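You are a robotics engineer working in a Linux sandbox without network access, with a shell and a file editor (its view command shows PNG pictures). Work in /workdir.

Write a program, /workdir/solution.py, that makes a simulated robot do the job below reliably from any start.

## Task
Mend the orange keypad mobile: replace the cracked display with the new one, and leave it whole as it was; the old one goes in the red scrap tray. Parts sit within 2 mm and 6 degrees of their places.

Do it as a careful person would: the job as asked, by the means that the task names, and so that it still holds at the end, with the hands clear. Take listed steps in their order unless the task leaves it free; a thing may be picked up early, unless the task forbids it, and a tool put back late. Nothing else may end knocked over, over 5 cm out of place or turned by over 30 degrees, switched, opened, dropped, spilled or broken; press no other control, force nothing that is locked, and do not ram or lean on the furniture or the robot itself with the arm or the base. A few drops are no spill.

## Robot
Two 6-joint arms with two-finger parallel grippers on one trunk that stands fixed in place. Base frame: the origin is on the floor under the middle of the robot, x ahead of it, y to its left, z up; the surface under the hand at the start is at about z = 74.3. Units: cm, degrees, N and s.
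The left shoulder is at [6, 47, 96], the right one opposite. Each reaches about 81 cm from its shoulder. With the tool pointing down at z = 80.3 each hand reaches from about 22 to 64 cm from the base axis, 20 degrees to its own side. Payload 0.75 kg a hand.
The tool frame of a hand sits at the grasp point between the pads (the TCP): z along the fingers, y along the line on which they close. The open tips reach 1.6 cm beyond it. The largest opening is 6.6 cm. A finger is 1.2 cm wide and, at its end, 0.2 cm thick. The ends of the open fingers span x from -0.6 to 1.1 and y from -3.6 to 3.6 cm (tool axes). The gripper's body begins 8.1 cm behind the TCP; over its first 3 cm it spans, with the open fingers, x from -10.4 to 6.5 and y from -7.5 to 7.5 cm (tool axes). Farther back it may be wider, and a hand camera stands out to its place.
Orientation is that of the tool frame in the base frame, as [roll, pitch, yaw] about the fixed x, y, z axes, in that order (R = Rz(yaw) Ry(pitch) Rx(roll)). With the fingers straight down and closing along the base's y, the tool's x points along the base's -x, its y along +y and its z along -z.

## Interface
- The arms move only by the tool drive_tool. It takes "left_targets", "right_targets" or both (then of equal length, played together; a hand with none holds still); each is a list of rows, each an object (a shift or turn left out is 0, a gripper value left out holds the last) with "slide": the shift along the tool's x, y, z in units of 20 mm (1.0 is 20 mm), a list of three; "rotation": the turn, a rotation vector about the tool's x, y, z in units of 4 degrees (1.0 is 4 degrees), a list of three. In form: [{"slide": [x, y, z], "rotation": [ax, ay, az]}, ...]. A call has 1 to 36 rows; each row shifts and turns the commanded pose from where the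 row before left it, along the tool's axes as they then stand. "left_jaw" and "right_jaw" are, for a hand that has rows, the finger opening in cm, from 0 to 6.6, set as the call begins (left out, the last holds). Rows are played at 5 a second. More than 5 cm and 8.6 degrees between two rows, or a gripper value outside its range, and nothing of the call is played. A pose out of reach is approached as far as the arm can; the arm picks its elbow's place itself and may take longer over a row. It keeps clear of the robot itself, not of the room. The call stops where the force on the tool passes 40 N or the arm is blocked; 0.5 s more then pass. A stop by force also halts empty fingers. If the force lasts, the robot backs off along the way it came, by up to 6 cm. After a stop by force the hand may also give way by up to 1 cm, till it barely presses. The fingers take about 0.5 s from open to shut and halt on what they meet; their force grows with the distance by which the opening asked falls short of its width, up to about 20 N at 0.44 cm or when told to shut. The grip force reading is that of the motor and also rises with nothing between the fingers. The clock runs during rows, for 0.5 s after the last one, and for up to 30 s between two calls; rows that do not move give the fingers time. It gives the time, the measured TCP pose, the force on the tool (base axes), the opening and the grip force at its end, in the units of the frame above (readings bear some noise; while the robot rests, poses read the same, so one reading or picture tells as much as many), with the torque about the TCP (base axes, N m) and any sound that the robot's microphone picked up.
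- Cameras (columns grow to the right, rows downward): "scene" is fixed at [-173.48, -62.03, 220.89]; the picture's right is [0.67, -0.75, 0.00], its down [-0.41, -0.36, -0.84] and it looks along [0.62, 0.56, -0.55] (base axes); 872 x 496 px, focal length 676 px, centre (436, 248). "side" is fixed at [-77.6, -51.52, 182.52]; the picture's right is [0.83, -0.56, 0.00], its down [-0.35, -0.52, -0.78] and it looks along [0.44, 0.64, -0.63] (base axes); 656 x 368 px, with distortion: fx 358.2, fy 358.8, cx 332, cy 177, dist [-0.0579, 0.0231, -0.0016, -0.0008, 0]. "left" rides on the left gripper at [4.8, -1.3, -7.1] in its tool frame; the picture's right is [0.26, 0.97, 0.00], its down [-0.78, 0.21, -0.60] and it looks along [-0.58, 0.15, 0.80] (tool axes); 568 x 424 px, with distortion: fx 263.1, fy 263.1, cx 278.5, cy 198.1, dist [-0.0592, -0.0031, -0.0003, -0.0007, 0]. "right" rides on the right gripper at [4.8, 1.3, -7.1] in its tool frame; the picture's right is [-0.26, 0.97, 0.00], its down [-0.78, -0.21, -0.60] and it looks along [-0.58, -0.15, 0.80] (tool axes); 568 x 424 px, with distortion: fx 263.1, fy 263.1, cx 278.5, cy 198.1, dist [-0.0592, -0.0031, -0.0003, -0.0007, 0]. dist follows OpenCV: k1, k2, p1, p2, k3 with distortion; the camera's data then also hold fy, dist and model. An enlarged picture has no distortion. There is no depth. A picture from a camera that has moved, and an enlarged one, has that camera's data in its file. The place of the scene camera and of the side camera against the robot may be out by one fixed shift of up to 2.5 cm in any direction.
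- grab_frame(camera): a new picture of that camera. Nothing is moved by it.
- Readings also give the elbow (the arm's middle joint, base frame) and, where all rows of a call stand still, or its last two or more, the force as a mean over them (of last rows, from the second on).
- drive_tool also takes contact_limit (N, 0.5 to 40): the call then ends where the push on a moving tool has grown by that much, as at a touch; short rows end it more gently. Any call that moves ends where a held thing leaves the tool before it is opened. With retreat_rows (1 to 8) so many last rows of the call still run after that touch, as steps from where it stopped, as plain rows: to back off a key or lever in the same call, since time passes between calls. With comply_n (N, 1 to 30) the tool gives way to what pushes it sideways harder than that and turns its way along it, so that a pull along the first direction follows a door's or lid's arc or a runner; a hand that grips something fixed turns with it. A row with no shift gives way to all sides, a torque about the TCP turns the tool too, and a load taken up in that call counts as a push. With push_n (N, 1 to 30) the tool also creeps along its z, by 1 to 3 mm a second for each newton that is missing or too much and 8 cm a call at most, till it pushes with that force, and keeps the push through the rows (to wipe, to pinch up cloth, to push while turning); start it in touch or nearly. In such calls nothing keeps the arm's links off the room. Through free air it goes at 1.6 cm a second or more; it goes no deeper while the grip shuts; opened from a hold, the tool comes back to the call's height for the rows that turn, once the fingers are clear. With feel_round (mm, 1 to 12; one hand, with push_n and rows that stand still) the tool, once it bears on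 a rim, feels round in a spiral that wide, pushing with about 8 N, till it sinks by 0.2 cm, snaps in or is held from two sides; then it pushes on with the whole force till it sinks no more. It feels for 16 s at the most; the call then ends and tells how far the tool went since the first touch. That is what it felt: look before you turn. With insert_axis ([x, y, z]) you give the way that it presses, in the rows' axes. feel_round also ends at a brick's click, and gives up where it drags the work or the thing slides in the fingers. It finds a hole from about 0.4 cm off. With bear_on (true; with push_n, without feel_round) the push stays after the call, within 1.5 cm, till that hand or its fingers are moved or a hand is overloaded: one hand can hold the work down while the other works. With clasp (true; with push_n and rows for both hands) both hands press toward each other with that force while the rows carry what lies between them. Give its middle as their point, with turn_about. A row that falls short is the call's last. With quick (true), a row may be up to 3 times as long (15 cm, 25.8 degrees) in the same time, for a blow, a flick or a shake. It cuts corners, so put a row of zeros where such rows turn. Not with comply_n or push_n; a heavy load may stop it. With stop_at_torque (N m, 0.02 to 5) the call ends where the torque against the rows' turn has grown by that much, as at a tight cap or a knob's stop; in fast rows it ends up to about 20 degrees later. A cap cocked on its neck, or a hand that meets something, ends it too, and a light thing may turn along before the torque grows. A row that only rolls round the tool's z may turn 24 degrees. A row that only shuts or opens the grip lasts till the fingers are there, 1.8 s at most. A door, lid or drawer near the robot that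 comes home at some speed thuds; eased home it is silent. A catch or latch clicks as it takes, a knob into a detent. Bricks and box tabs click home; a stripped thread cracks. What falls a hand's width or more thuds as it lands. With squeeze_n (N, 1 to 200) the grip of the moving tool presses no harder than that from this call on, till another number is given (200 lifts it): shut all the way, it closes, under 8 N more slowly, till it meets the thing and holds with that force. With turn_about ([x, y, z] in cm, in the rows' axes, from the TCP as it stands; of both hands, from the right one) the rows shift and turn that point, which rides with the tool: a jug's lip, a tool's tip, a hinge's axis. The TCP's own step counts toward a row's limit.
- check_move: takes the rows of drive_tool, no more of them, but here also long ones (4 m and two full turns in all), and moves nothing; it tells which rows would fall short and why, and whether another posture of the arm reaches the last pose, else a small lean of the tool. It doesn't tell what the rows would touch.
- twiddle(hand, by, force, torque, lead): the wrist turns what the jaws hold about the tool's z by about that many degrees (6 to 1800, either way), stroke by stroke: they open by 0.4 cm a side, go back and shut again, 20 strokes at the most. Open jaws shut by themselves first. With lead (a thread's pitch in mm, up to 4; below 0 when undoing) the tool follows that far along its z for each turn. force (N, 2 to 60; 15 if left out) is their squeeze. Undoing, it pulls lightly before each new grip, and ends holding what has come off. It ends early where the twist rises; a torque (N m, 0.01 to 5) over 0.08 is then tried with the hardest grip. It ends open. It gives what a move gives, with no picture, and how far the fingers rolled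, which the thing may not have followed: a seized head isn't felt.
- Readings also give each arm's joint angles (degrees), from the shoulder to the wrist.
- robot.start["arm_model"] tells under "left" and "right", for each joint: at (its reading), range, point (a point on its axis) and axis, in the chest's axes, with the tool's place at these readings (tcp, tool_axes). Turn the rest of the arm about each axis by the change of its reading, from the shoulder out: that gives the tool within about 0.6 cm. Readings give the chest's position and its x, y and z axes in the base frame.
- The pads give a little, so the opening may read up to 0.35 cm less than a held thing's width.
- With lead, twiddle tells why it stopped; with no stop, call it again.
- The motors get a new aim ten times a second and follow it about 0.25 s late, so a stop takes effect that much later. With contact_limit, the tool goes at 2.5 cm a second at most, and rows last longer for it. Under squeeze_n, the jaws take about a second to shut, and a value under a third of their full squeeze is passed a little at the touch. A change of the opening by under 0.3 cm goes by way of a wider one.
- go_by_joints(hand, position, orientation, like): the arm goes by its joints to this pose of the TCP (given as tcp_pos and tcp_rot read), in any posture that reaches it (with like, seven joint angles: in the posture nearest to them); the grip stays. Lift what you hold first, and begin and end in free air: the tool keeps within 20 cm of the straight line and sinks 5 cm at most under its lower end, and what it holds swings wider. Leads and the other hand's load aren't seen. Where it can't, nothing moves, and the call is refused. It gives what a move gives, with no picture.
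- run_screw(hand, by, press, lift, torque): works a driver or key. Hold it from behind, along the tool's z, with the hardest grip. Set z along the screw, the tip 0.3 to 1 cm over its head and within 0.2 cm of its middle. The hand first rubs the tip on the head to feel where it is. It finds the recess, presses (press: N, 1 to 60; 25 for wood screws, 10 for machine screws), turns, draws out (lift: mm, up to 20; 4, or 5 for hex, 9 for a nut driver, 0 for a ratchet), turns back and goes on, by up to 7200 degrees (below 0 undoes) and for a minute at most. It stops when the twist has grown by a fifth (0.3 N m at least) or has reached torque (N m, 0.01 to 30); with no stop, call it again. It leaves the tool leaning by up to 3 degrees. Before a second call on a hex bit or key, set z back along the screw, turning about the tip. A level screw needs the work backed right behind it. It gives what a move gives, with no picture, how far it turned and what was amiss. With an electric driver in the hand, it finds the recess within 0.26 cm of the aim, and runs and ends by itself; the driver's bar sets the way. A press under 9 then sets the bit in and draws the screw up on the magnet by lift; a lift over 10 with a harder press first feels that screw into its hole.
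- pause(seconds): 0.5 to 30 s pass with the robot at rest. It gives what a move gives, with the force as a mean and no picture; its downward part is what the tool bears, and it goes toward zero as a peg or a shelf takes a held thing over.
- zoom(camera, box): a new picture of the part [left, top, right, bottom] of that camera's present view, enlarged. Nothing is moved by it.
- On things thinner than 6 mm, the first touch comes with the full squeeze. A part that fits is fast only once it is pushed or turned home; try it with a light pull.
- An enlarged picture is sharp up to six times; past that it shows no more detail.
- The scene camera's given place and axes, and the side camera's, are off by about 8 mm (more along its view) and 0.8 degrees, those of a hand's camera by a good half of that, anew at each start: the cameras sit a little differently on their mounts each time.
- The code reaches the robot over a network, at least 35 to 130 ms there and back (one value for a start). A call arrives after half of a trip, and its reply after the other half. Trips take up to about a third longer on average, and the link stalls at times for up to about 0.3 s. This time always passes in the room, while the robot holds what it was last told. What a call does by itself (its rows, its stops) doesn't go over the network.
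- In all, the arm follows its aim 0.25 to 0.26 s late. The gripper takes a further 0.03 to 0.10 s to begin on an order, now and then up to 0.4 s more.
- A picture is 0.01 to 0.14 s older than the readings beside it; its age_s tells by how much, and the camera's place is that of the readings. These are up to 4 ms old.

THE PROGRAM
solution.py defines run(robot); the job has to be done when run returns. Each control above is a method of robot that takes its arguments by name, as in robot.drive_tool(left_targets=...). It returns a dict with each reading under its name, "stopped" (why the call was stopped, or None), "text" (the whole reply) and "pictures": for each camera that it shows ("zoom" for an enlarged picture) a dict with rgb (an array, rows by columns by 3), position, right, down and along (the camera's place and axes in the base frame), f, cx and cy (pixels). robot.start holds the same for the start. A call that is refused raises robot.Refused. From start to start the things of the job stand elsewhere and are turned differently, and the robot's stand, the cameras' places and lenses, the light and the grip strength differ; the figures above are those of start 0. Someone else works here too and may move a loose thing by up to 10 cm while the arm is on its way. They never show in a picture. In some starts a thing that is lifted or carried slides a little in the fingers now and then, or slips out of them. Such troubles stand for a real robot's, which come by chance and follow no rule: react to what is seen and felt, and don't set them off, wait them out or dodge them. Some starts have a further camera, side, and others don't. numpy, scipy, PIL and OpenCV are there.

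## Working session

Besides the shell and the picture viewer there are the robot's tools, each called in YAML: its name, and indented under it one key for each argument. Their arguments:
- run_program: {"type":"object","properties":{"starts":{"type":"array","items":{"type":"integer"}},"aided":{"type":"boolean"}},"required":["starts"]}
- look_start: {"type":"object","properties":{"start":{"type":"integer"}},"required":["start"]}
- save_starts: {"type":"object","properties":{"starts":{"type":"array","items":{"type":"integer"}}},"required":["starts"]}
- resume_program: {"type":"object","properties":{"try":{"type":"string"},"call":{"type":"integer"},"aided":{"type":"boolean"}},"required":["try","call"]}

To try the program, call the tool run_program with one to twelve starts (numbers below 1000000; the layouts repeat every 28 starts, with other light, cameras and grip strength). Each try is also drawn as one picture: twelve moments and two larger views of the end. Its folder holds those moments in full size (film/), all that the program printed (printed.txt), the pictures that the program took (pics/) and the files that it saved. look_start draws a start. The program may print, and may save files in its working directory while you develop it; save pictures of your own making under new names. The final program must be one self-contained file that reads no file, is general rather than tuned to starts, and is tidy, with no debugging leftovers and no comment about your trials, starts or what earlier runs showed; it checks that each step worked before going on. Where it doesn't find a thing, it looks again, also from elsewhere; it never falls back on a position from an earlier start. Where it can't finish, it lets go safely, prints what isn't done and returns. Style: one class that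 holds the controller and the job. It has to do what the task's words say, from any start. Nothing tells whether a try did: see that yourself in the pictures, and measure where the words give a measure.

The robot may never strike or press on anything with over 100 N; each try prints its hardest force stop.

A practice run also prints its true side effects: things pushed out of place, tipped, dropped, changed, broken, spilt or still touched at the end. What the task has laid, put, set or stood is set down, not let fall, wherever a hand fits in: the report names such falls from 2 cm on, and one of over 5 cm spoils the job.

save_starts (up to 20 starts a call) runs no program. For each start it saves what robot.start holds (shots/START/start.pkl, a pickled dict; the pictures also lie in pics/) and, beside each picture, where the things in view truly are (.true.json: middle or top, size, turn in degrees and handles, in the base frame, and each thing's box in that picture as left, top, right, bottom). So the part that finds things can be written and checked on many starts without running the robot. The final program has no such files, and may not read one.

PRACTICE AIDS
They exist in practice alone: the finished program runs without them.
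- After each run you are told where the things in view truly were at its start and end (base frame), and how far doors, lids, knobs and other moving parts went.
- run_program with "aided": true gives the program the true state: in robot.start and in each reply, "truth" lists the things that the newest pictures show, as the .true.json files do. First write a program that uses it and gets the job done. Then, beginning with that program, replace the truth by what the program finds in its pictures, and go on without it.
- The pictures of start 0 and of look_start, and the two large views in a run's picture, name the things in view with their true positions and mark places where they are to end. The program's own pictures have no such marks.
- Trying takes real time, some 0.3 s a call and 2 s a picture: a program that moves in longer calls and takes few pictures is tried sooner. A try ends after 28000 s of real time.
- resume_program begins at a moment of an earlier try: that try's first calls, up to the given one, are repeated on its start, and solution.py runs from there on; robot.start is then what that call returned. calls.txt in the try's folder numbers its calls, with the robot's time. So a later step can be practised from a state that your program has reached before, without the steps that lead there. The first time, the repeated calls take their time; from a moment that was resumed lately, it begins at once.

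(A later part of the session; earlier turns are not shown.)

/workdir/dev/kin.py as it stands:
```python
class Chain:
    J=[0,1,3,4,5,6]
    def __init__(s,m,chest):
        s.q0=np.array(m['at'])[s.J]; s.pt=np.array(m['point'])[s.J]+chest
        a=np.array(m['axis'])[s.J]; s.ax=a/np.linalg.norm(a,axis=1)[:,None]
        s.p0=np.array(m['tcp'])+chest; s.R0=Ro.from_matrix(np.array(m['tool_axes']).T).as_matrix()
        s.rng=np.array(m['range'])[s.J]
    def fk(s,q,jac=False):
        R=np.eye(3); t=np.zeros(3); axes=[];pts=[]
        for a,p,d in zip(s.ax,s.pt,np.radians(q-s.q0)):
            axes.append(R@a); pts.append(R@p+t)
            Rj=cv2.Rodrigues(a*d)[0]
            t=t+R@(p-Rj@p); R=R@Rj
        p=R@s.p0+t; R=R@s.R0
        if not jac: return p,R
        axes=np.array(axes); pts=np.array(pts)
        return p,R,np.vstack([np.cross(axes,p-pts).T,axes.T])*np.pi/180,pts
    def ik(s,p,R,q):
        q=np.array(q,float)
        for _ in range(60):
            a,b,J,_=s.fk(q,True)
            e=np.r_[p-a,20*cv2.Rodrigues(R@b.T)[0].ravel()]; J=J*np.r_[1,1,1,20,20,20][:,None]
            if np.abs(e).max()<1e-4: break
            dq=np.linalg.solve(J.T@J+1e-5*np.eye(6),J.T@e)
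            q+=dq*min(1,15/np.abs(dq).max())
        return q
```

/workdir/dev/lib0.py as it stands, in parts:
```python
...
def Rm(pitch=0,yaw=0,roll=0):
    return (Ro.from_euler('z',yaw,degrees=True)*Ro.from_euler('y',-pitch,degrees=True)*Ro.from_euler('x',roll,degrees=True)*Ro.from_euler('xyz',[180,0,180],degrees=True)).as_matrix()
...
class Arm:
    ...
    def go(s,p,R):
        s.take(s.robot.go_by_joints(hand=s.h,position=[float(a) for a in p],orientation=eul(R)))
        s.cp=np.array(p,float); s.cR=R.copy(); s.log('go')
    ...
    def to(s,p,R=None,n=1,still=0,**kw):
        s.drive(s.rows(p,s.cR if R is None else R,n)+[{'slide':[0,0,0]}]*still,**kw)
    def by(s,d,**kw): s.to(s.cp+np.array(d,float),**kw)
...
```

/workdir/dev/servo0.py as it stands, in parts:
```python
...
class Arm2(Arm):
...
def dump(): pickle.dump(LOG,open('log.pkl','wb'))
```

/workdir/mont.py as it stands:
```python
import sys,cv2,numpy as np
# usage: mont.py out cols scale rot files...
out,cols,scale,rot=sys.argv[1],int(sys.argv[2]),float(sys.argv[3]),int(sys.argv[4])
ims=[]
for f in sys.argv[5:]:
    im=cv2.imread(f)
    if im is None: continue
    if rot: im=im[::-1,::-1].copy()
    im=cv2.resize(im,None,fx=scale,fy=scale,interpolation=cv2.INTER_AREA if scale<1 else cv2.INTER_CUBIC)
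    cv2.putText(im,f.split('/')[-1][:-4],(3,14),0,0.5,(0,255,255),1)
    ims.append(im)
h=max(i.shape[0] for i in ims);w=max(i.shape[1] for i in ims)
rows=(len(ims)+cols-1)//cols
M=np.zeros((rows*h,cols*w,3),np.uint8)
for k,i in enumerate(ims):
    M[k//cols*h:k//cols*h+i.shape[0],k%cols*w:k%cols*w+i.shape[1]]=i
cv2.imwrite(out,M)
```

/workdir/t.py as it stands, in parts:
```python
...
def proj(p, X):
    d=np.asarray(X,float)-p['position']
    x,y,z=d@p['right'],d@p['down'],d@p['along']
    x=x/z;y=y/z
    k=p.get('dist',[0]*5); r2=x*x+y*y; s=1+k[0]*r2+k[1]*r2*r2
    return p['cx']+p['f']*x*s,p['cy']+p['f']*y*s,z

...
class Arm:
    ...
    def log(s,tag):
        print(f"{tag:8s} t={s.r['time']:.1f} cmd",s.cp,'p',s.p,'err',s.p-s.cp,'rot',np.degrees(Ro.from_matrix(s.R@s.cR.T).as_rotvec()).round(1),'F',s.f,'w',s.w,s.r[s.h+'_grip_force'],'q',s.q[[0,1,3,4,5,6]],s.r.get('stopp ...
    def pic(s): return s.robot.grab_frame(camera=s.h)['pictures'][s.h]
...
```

```bash
cd /workdir; P=runs/007_start0/pics; ls $P | grep png | tr '\n' ' '; python3 mont.py m.png 4 0.75 0 $(ls $P/*left.png | tail -n +3) $(ls $P/*zoom.png | head -2)
```

```text
000_left.png 000_right.png 000_scene.png 000_side.png 003_left.png 005_left.png 011_zoom.png 017_zoom.png 019_zoom.png 024_zoom.png 030_zoom.png 036_zoom.png 038_zoom.png 043_zoom.png 049_zoom.png 054_zoom.png 060_zoom.png 066_zoom.png 071_zoom.png 077_zoom.png 079_left.png 081_left.png 084_left.png 086_left.png 090_left.png 093_left.png 098_left.png 102_left.png 107_left.png 112_left.png 119_left.png 123_left.png 
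```

View /workdir/m.png

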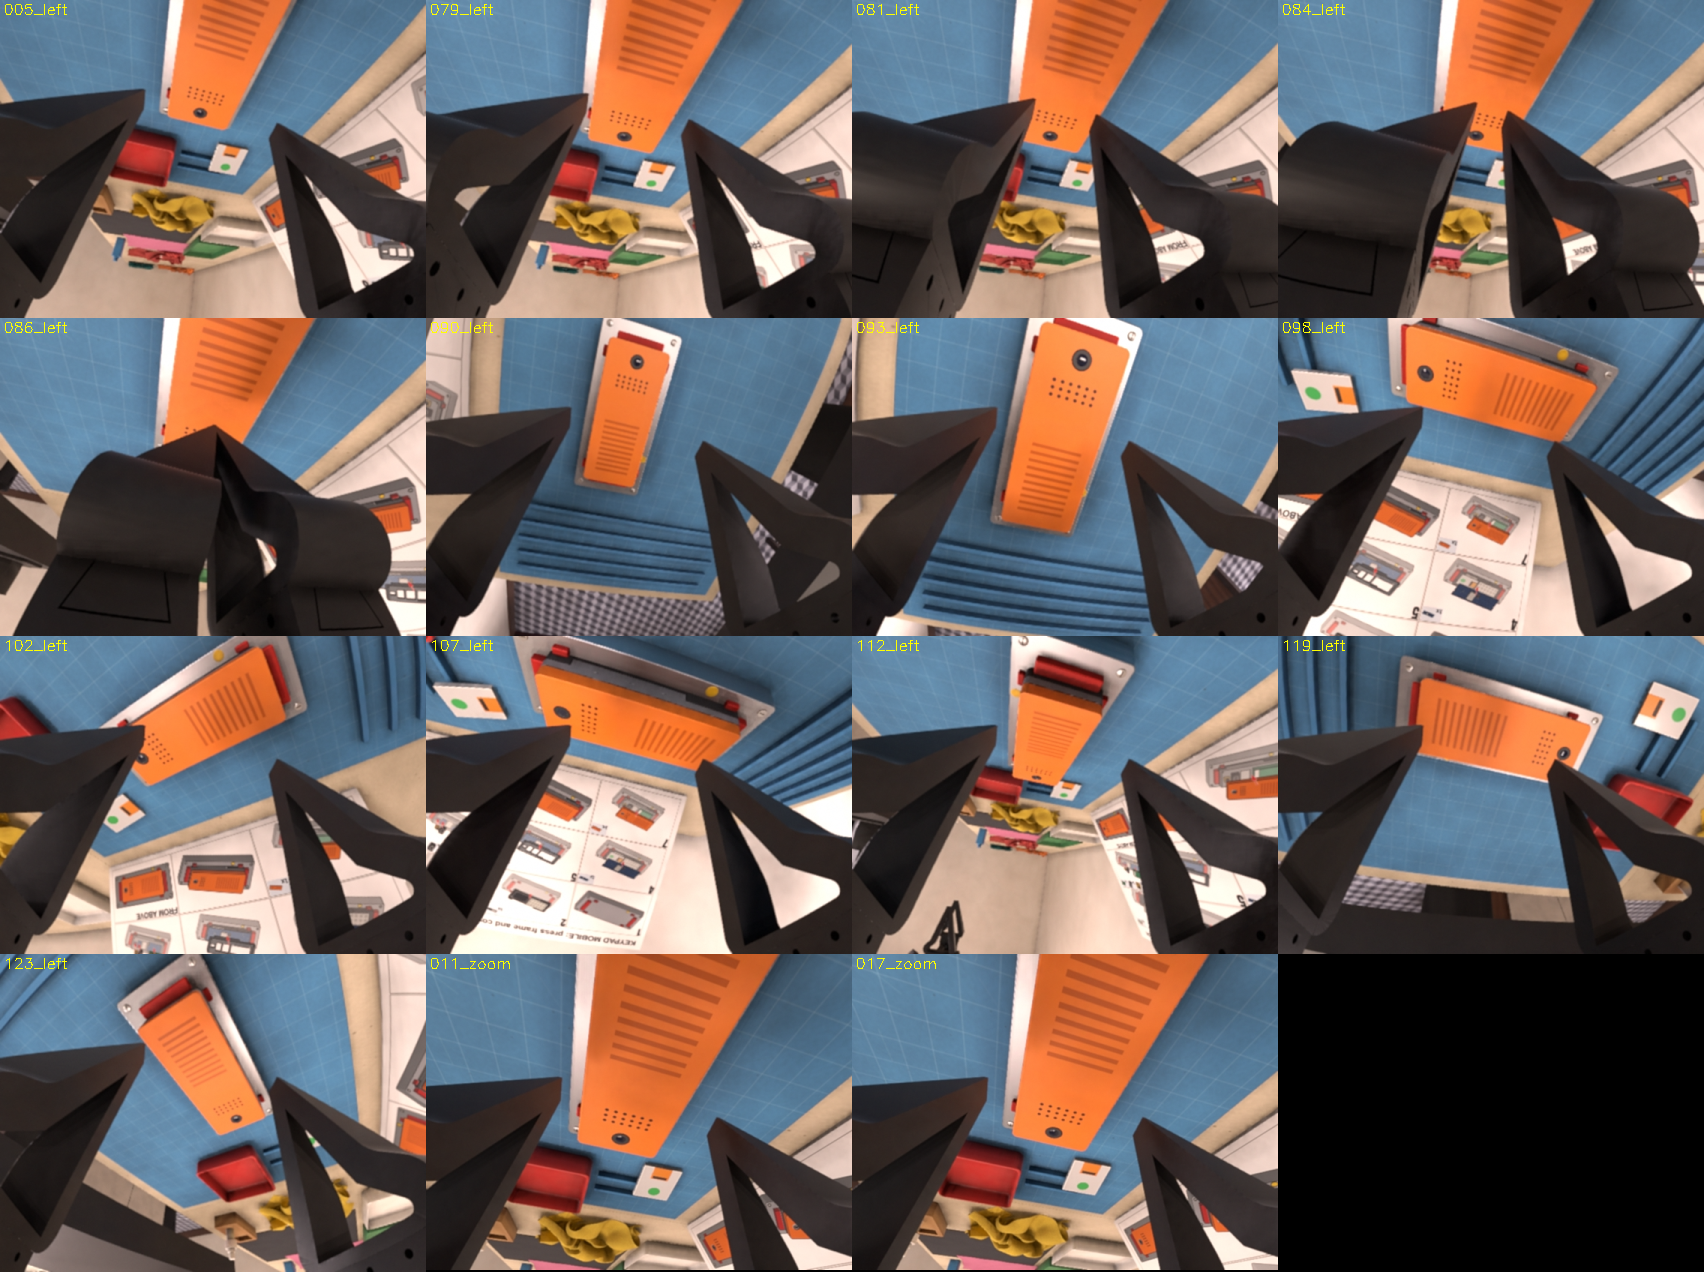

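```bash
cd /workdir; cat > dev/e3.py <<'E'
def run(robot):
    L=Arm2(robot,'left'); R=Arm2(robot,'right'); rng=np.random.default_rng(0)
    try:
        R.go([35,-30,100],Rm())
        L.go([45,4,90],Rm(-15,90))
        L.to([45,4,87],n=2)
        q=L.qc.copy()
        def cmd(q,tag):
            p,Rr=L.C.fk(q); L.to(p,Rr,tag=tag)
        for j,st,n in ((2,.2,10),(1,.25,12),(4,.15,8),(0,.1,8),(3,.2,8)):
            for sg in [-1]*n+[1]*n+[-1]*(n//2):
                q[j]+=sg*st; cmd(q,f'j{j}')
        for j,st in ((2,1.5),(1,2.5),(4,1.2)):
            for sg in (1,-1,1,-1):
                q[j]+=sg*st; cmd(q,f'b{j}'); cmd(q,f'w{j}')
    finally: dump()
E
cat dev/lib0.py dev/kin.py dev/servo0.py dev/e3.py > solution.py
```

```text
(no output)
```

run_program:
  starts: [0]

```text
start 0: the program ran to its end; ended at 111 s after 142 calls; force stops 0; side effects: none; picture: runs/008_start0/film.png
truly, at the start (base frame, cm): new display middle [51.1, -11.9, 75.1], turned -89.0 degrees; front shell middle [45.0, 4.0, 76.9], turned -90.0 degrees; grey middle frame middle [45.0, 4.0, 77.3], turned -90.0 degrees; orange back cover middle [45.0, 4.0, 78.2], turned -90.0 degrees; red scrap tray top [38.8, -16.1, 74.7], turned 89.0 degrees; red scrap tray middle [38.8, -16.1, 75.5], turned 89.0 degrees; white spray pump middle [28.5, -34.3, 78.7], turned -90.0 degrees; yellow cloth middle [46.0, -37.5, 75.5]; phone repair leaflet middle [71.2, -4.8, 87.3], turned -91.0 degrees
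truly, at the end (base frame, cm): new display middle [51.1, -11.9, 75.1], turned -89.0 degrees; front shell middle [45.0, 4.0, 76.9], turned -90.0 degrees; grey middle frame middle [45.0, 4.0, 77.3], turned -90.0 degrees; orange back cover middle [45.0, 4.0, 78.2], turned -90.0 degrees; red scrap tray top [38.8, -16.1, 74.7], turned 89.0 degrees; white spray pump middle [28.5, -34.3, 78.7], turned -90.0 degrees; red scrap tray middle [38.8, -16.1, 75.5], turned 89.0 degrees; phone repair leaflet middle [71.2, -4.8, 87.3], turned -91.0 degrees; yellow cloth middle [46.0, -37.5, 75.5]; white tray middle [67.8, -48.0, 75.5], turned -90.0 degrees
```

```bash
cd /workdir; python3 -c "import matplotlib; print(matplotlib.__version__)"; cat dev/lib0.py dev/kin.py > t.py; cat >> t.py <<'E'
LOG=pickle.load(open(f'runs/008_start0/log.pkl','rb'))
import matplotlib; matplotlib.use('Agg'); import matplotlib.pyplot as plt
L=[l for l in LOG if l['h']=='left'][1:]
qc=np.array([l['qc'] for l in L]); qm=np.array([l['qm'] for l in L]); qr=np.array([l['r']['left_joint angles'] for l in L])[:,[0,1,3,4,5,6]]
f,a=plt.subplots(6,1,figsize=(16,12))
for j in range(6):
    a[j].plot(qc[:,j],'.-');a[j].plot(qm[:,j],'.-');a[j].plot(qr[:,j],'.',ms=3);a[j].grid()
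plt.tight_layout();plt.savefig('m.png')
E
python3 t.py
```

```text
Traceback (most recent call last):
  File "<string>", line 1, in <module>
    import matplotlib; print(matplotlib.__version__)
    ^^^^^^^^^^^^^^^^^
ModuleNotFoundError: No module named 'matplotlib'
Traceback (most recent call last):
  File "/workdir/t.py", line 76, in <module>
    import matplotlib; matplotlib.use('Agg'); import matplotlib.pyplot as plt
    ^^^^^^^^^^^^^^^^^
ModuleNotFoundError: No module named 'matplotlib'
```

```bash
cd /workdir; cat > plot.py <<'E'
import numpy as np,cv2
def plot(panels,out='m.png',W=1500,H=190):
    ims=[];cols=[(200,80,0),(0,120,255),(0,150,0),(0,0,200),(150,0,150),(0,0,0)]
    for ys in panels:
        im=np.full((H,W,3),255,np.uint8); lo=min(np.nanmin(y) for y in ys); hi=max(np.nanmax(y) for y in ys)+1e-6
        st=10**np.floor(np.log10(hi-lo)); st=st/2 if (hi-lo)/st<3 else st
        for g in np.arange(np.ceil(lo/st)*st,hi,st):
            v=int(H-8-(g-lo)/(hi-lo)*(H-16)); cv2.line(im,(45,v),(W,v),(220,220,220)); cv2.putText(im,f'{g:.2f}',(0,v+4),0,.35,(0,0,0))
        for y,c in zip(ys,cols):
            P=np.c_[50+np.arange(len(y))*(W-60)/max(1,len(y)-1),H-8-(np.asarray(y)-lo)/(hi-lo)*(H-16)].astype(np.int32)
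            cv2.polylines(im,[P],False,c,1,cv2.LINE_AA)
            for p in P: cv2.circle(im,tuple(map(int,p)),2,c,-1)
        im[-1]=0; ims.append(im)
    cv2.imwrite(out,np.vstack(ims))
E
cat dev/lib0.py dev/kin.py > t.py; cat >> t.py <<'E'
LOG=pickle.load(open(f'runs/008_start0/log.pkl','rb'))
from plot import plot
L=[l for l in LOG if l['h']=='left'][1:]
qc=np.array([l['qc'] for l in L]); qm=np.array([l['qm'] for l in L]); qr=np.array([l['r']['left_joint angles'] for l in L])[:,[0,1,3,4,5,6]]
plot([[qc[:,j],qm[:,j],qr[:,j]] for j in range(6)])
E
python3 t.py
```

```text
(no output)
```

View /workdir/m.png

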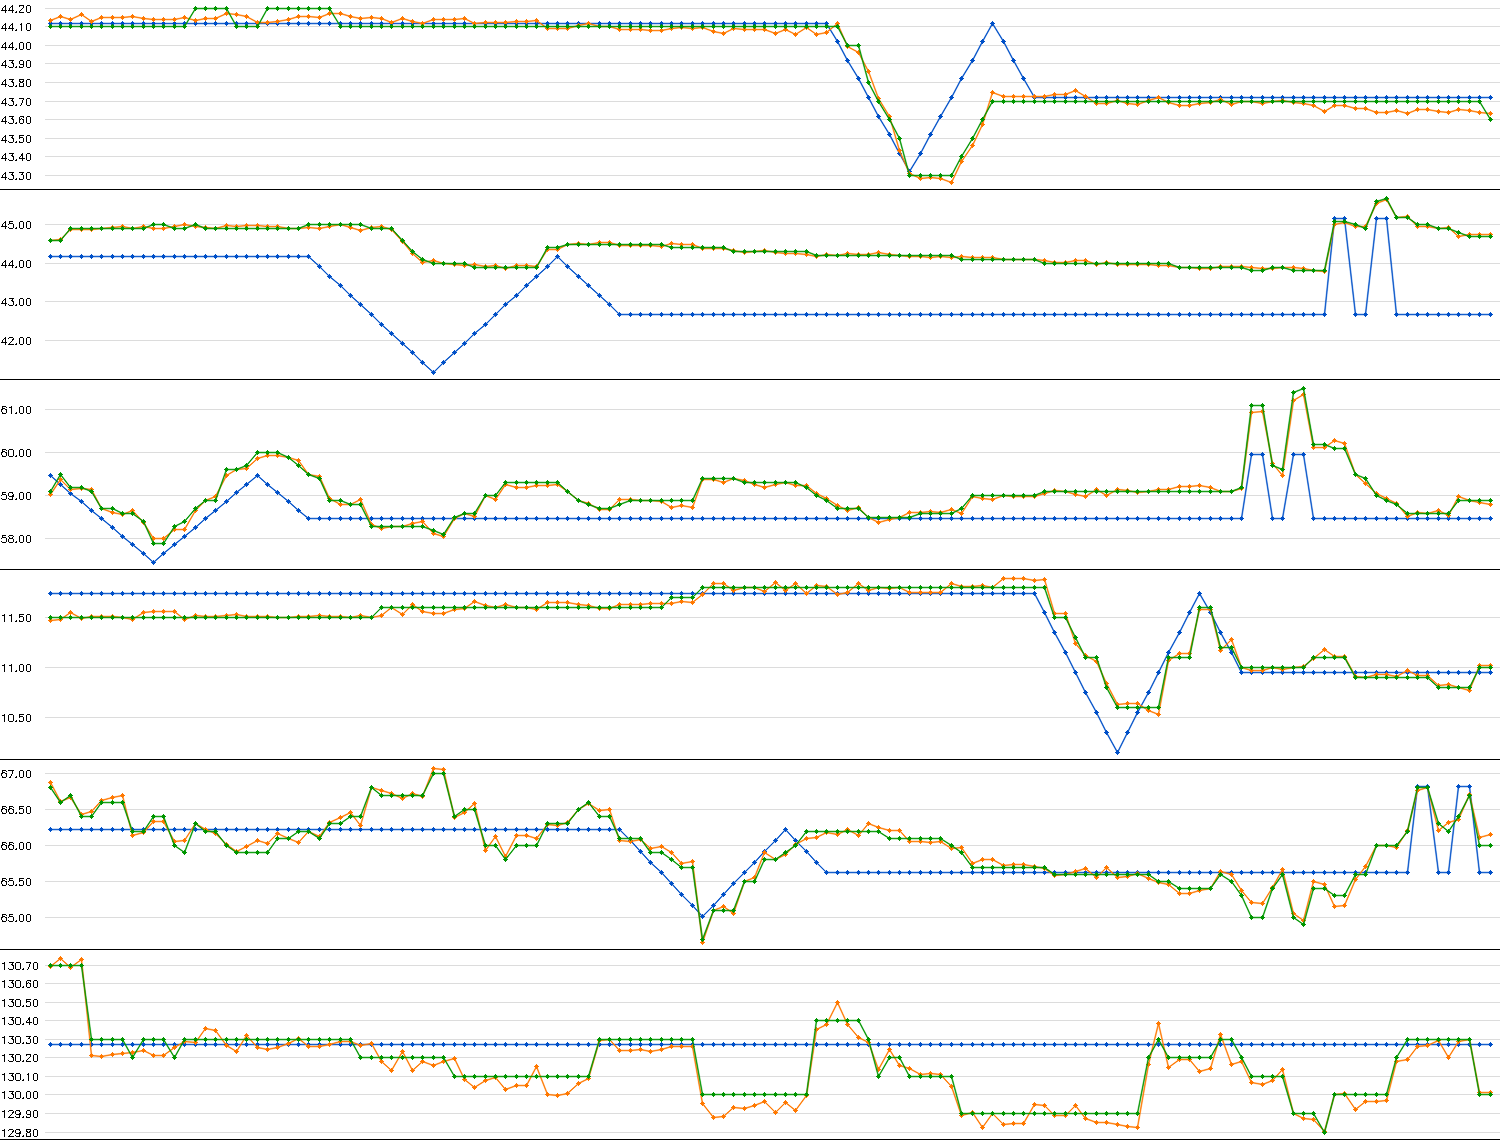

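```bash
cd /workdir; cat > dev/e4.py <<'E'
def run(robot):
    L=Arm2(robot,'left'); R=Arm2(robot,'right'); rng=np.random.default_rng(0)
    try:
        R.go([35,-30,100],Rm())
        L.go([45,4,90],Rm(-15,90))
        L.to([45,4,87],n=2)
        for k in range(12): L.by([0,0,0],tag='zero')
        for k in range(12): L.by([0,0,0.002*(-1)**k],tag='tiny')
        for k in range(12): L.by([0,0,0.1*(-1)**k],tag='small')
        for k in range(12): L.by([0,0,-2*(-1)**k],tag='big')
        for k in range(12): L.by([0,0,-2*(-1)**k],tag='big',n=4,still=2)
        for k in range(8): L.go([45,4,87],Rm(-15,90))
        for k in range(12): L.go([45,4,87-2*(k%2)],Rm(-15,90))
        q=L.qc.copy()
        for j,st,n in ((2,.2,6),):
            for sg in [-1]*n+[1]*n+[-1]*n:
                q[j]+=sg*st; L.go(*L.C.fk(q))
    finally: dump()
E
cat dev/lib0.py dev/kin.py dev/servo0.py dev/e4.py > solution.py
```

```text
(no output)
```

run_program:
  starts: [0]
  aided: true

```text
start 0: the program ran to its end; ended at 92 s after 101 calls; force stops 0; side effects: none; picture: runs/009_start0/film.png
truly, at the start (base frame, cm): new display middle [51.1, -11.9, 75.1], turned -89.0 degrees; front shell middle [45.0, 4.0, 76.9], turned -90.0 degrees; grey middle frame middle [45.0, 4.0, 77.3], turned -90.0 degrees; orange back cover middle [45.0, 4.0, 78.2], turned -90.0 degrees; red scrap tray top [38.8, -16.1, 74.7], turned 89.0 degrees; red scrap tray middle [38.8, -16.1, 75.5], turned 89.0 degrees; white spray pump middle [28.5, -34.3, 78.7], turned -90.0 degrees; yellow cloth middle [46.0, -37.5, 75.5]; phone repair leaflet middle [71.2, -4.8, 87.3], turned -91.0 degrees
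truly, at the end (base frame, cm): new display middle [51.1, -11.9, 75.1], turned -89.0 degrees; front shell middle [45.0, 4.0, 76.9], turned -90.0 degrees; grey middle frame middle [45.0, 4.0, 77.3], turned -90.0 degrees; orange back cover middle [45.0, 4.0, 78.2], turned -90.0 degrees; red scrap tray top [38.8, -16.1, 74.7], turned 89.0 degrees; white spray pump middle [28.5, -34.3, 78.7], turned -90.0 degrees; red scrap tray middle [38.8, -16.1, 75.5], turned 89.0 degrees; phone repair leaflet middle [71.2, -4.8, 87.3], turned -91.0 degrees; yellow cloth middle [46.0, -37.5, 75.5]; white tray middle [67.8, -48.0, 75.5], turned -90.0 degrees
```

```bash
cd /workdir; cat dev/lib0.py dev/kin.py > t.py; cat >> t.py <<'E'
LOG=pickle.load(open(f'runs/009_start0/log.pkl','rb'))
from plot import plot
L=[l for l in LOG if l['h']=='left'][1:]
qc=np.array([l['qc'] for l in L]); qm=np.array([l['qm'] for l in L]); qr=np.array([l['r']['left_joint angles'] for l in L])[:,[0,1,3,4,5,6]]
dp=np.array([l['r']['left_tcp_pos']-l['cp'] for l in L])
plot([[qc[:,j],qm[:,j],qr[:,j]] for j in range(6)]+[list(dp.T)],H=165)
print(np.diff([l['r']['time'] for l in L]).round(1))
E
python3 t.py
```

```text
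[0.8 0.7 0.8 0.8 0.7 0.8 0.7 0.8 0.8 0.7 0.8 0.7 0.8 0.8 0.7 0.8 0.7 0.8 0.8 0.8 0.7 0.8 0.8 0.7 0.8 0.8 0.7 0.8 0.7 0.8 0.8 0.7 0.8 0.8 0.7 0.8 0.8 0.7 0.8 0.7 0.8 0.8 0.7 0.8 0.8 0.7 0.8 0.8 1.7
 1.8 1.8 1.8 1.8 1.8 1.7 1.8 1.8 1.7 1.8 1.7 1.  0.7 0.8 0.8 0.7 0.8 0.7 0.8 0.8 0.8 0.8 0.8 0.8 0.8 1.  0.8 0.7 0.9 0.8 0.8 0.8 0.7 0.8 0.7 0.8 0.8 0.7 0.8 0.7 0.8 0.8 0.7 0.8 0.7 0.8 0.7 0.8 0.8]
```

View /workdir/m.png

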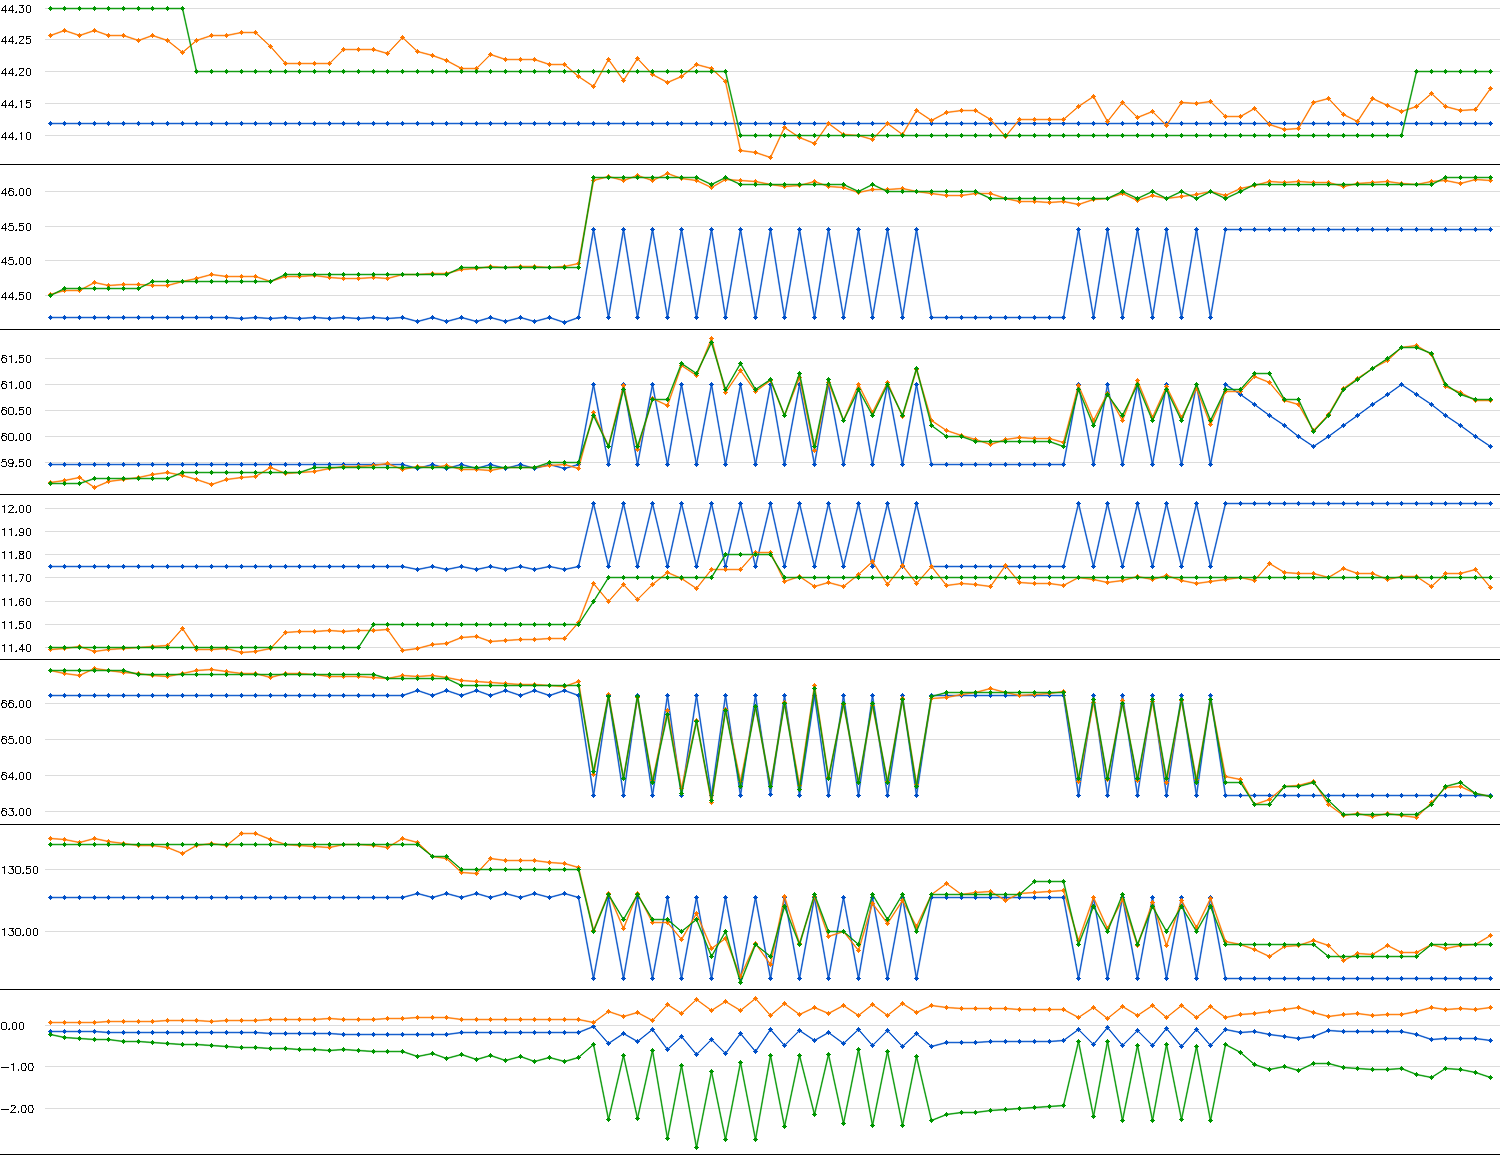

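```bash
cd /workdir; cat > dev/vis0.py <<'E'
def T_(R=None,p=(0,0,0)):
    T=np.eye(4); T[:3,3]=p
    if R is not None: T[:3,:3]=R
    return T
def rotv(v): return cv2.Rodrigues(np.asarray(v,float))[0]
def rz(d): return rotv([0,0,np.radians(d)])
def logR(R): return Ro.from_matrix(R).as_rotvec()
inv=np.linalg.inv
def app(T,X): return np.asarray(X,float)@T[:3,:3].T+T[:3,3]
class Pic:
    def __init__(s,p):
        s.rgb=p['rgb']; s.f=np.array([p['f'],p.get('fy',p['f'])]); s.c=np.array([p['cx'],p['cy']],float)
        s.k=np.array(p.get('dist',[0]*5),float); s.h,s.w=s.rgb.shape[:2]
        s.T=T_(Ro.from_matrix(np.array([p['right'],p['down'],p['along']]).T).as_matrix(),p['position'])
    def px(s,Xc):
        z=np.maximum(Xc[...,2],1e-3); x=Xc[...,0]/z; y=Xc[...,1]/z; r2=np.minimum(x*x+y*y,3.0); k=s.k
        g=1+r2*(k[0]+r2*k[1])
        return np.stack([x*g+2*k[2]*x*y+k[3]*(r2+2*x*x),y*g+k[2]*(r2+2*y*y)+2*k[3]*x*y],-1)*s.f+s.c-0.5
    def ray(s,uv):
        t=(np.asarray(uv,float)); v=(t+0.5-s.c)/s.f
        for _ in range(12):
            v=v+(t-s.px(np.concatenate([v,np.ones(v.shape[:-1]+(1,))],-1)))/s.f
        return np.concatenate([v,np.ones(v.shape[:-1]+(1,))],-1)
def rect_view(pic,Tco,z,xr,yr,s):
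    xs=np.arange(xr[0],xr[1],1/s); ys=np.arange(yr[1],yr[0],-1/s)
    X=np.stack([*np.meshgrid(xs,ys),np.full((len(ys),len(xs)),z)],-1)
    uv=pic.px(app(Tco,X)).astype('f4')
    return cv2.remap(pic.rgb,uv[...,0],uv[...,1],cv2.INTER_CUBIC)
def grid(im,xr,yr,s,step=1):
    im=im.copy()
    for x in np.arange(np.ceil(xr[0]),xr[1],step):
        u=int(round((x-xr[0])*s)); im[::6,u]=(0,255,0); cv2.putText(im,f'{x:g}',(u+2,11),0,.4,(255,255,0))
    for y in np.arange(np.ceil(yr[0]+1e-6),yr[1],step):
        v=int(round((yr[1]-y)*s)); im[min(v,len(im)-1),::6]=(0,255,0); cv2.putText(im,f'{y:g}',(2,v-2),0,.4,(255,255,0))
    return im
def fit_quad(pic,Tco,z,hx,hy,it=(12,8,5,3,3)):
    rgb=pic.rgb.astype('f4'); ch=(rgb[...,0]-rgb[...,2])/(rgb.sum(2)+30)
    t=np.linspace(-.88,.88,30); P=[];N=[]
    for sg in (1,-1):
        P+=[[a*hx,sg*hy,z] for a in t]+[[sg*hx,a*hy,z] for a in t[::2]]; N+=[[0,sg,0]]*30+[[sg,0,0]]*15
    return
E
cat dev/lib0.py dev/kin.py dev/vis0.py > t.py; cat >> t.py <<'E'
LOG=pickle.load(open(f'runs/007_start0/log.pkl','rb'))
P=[l for l in LOG if 'pic' in l]
print(len(P))
im=P[21]['pic']['rgb']
cv2.imwrite('m.png',cv2.resize(im[:320,100:420,::-1],None,fx=3.5,fy=3.5,interpolation=cv2.INTER_CUBIC))
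E
python3 t.py
```

```text
28
```

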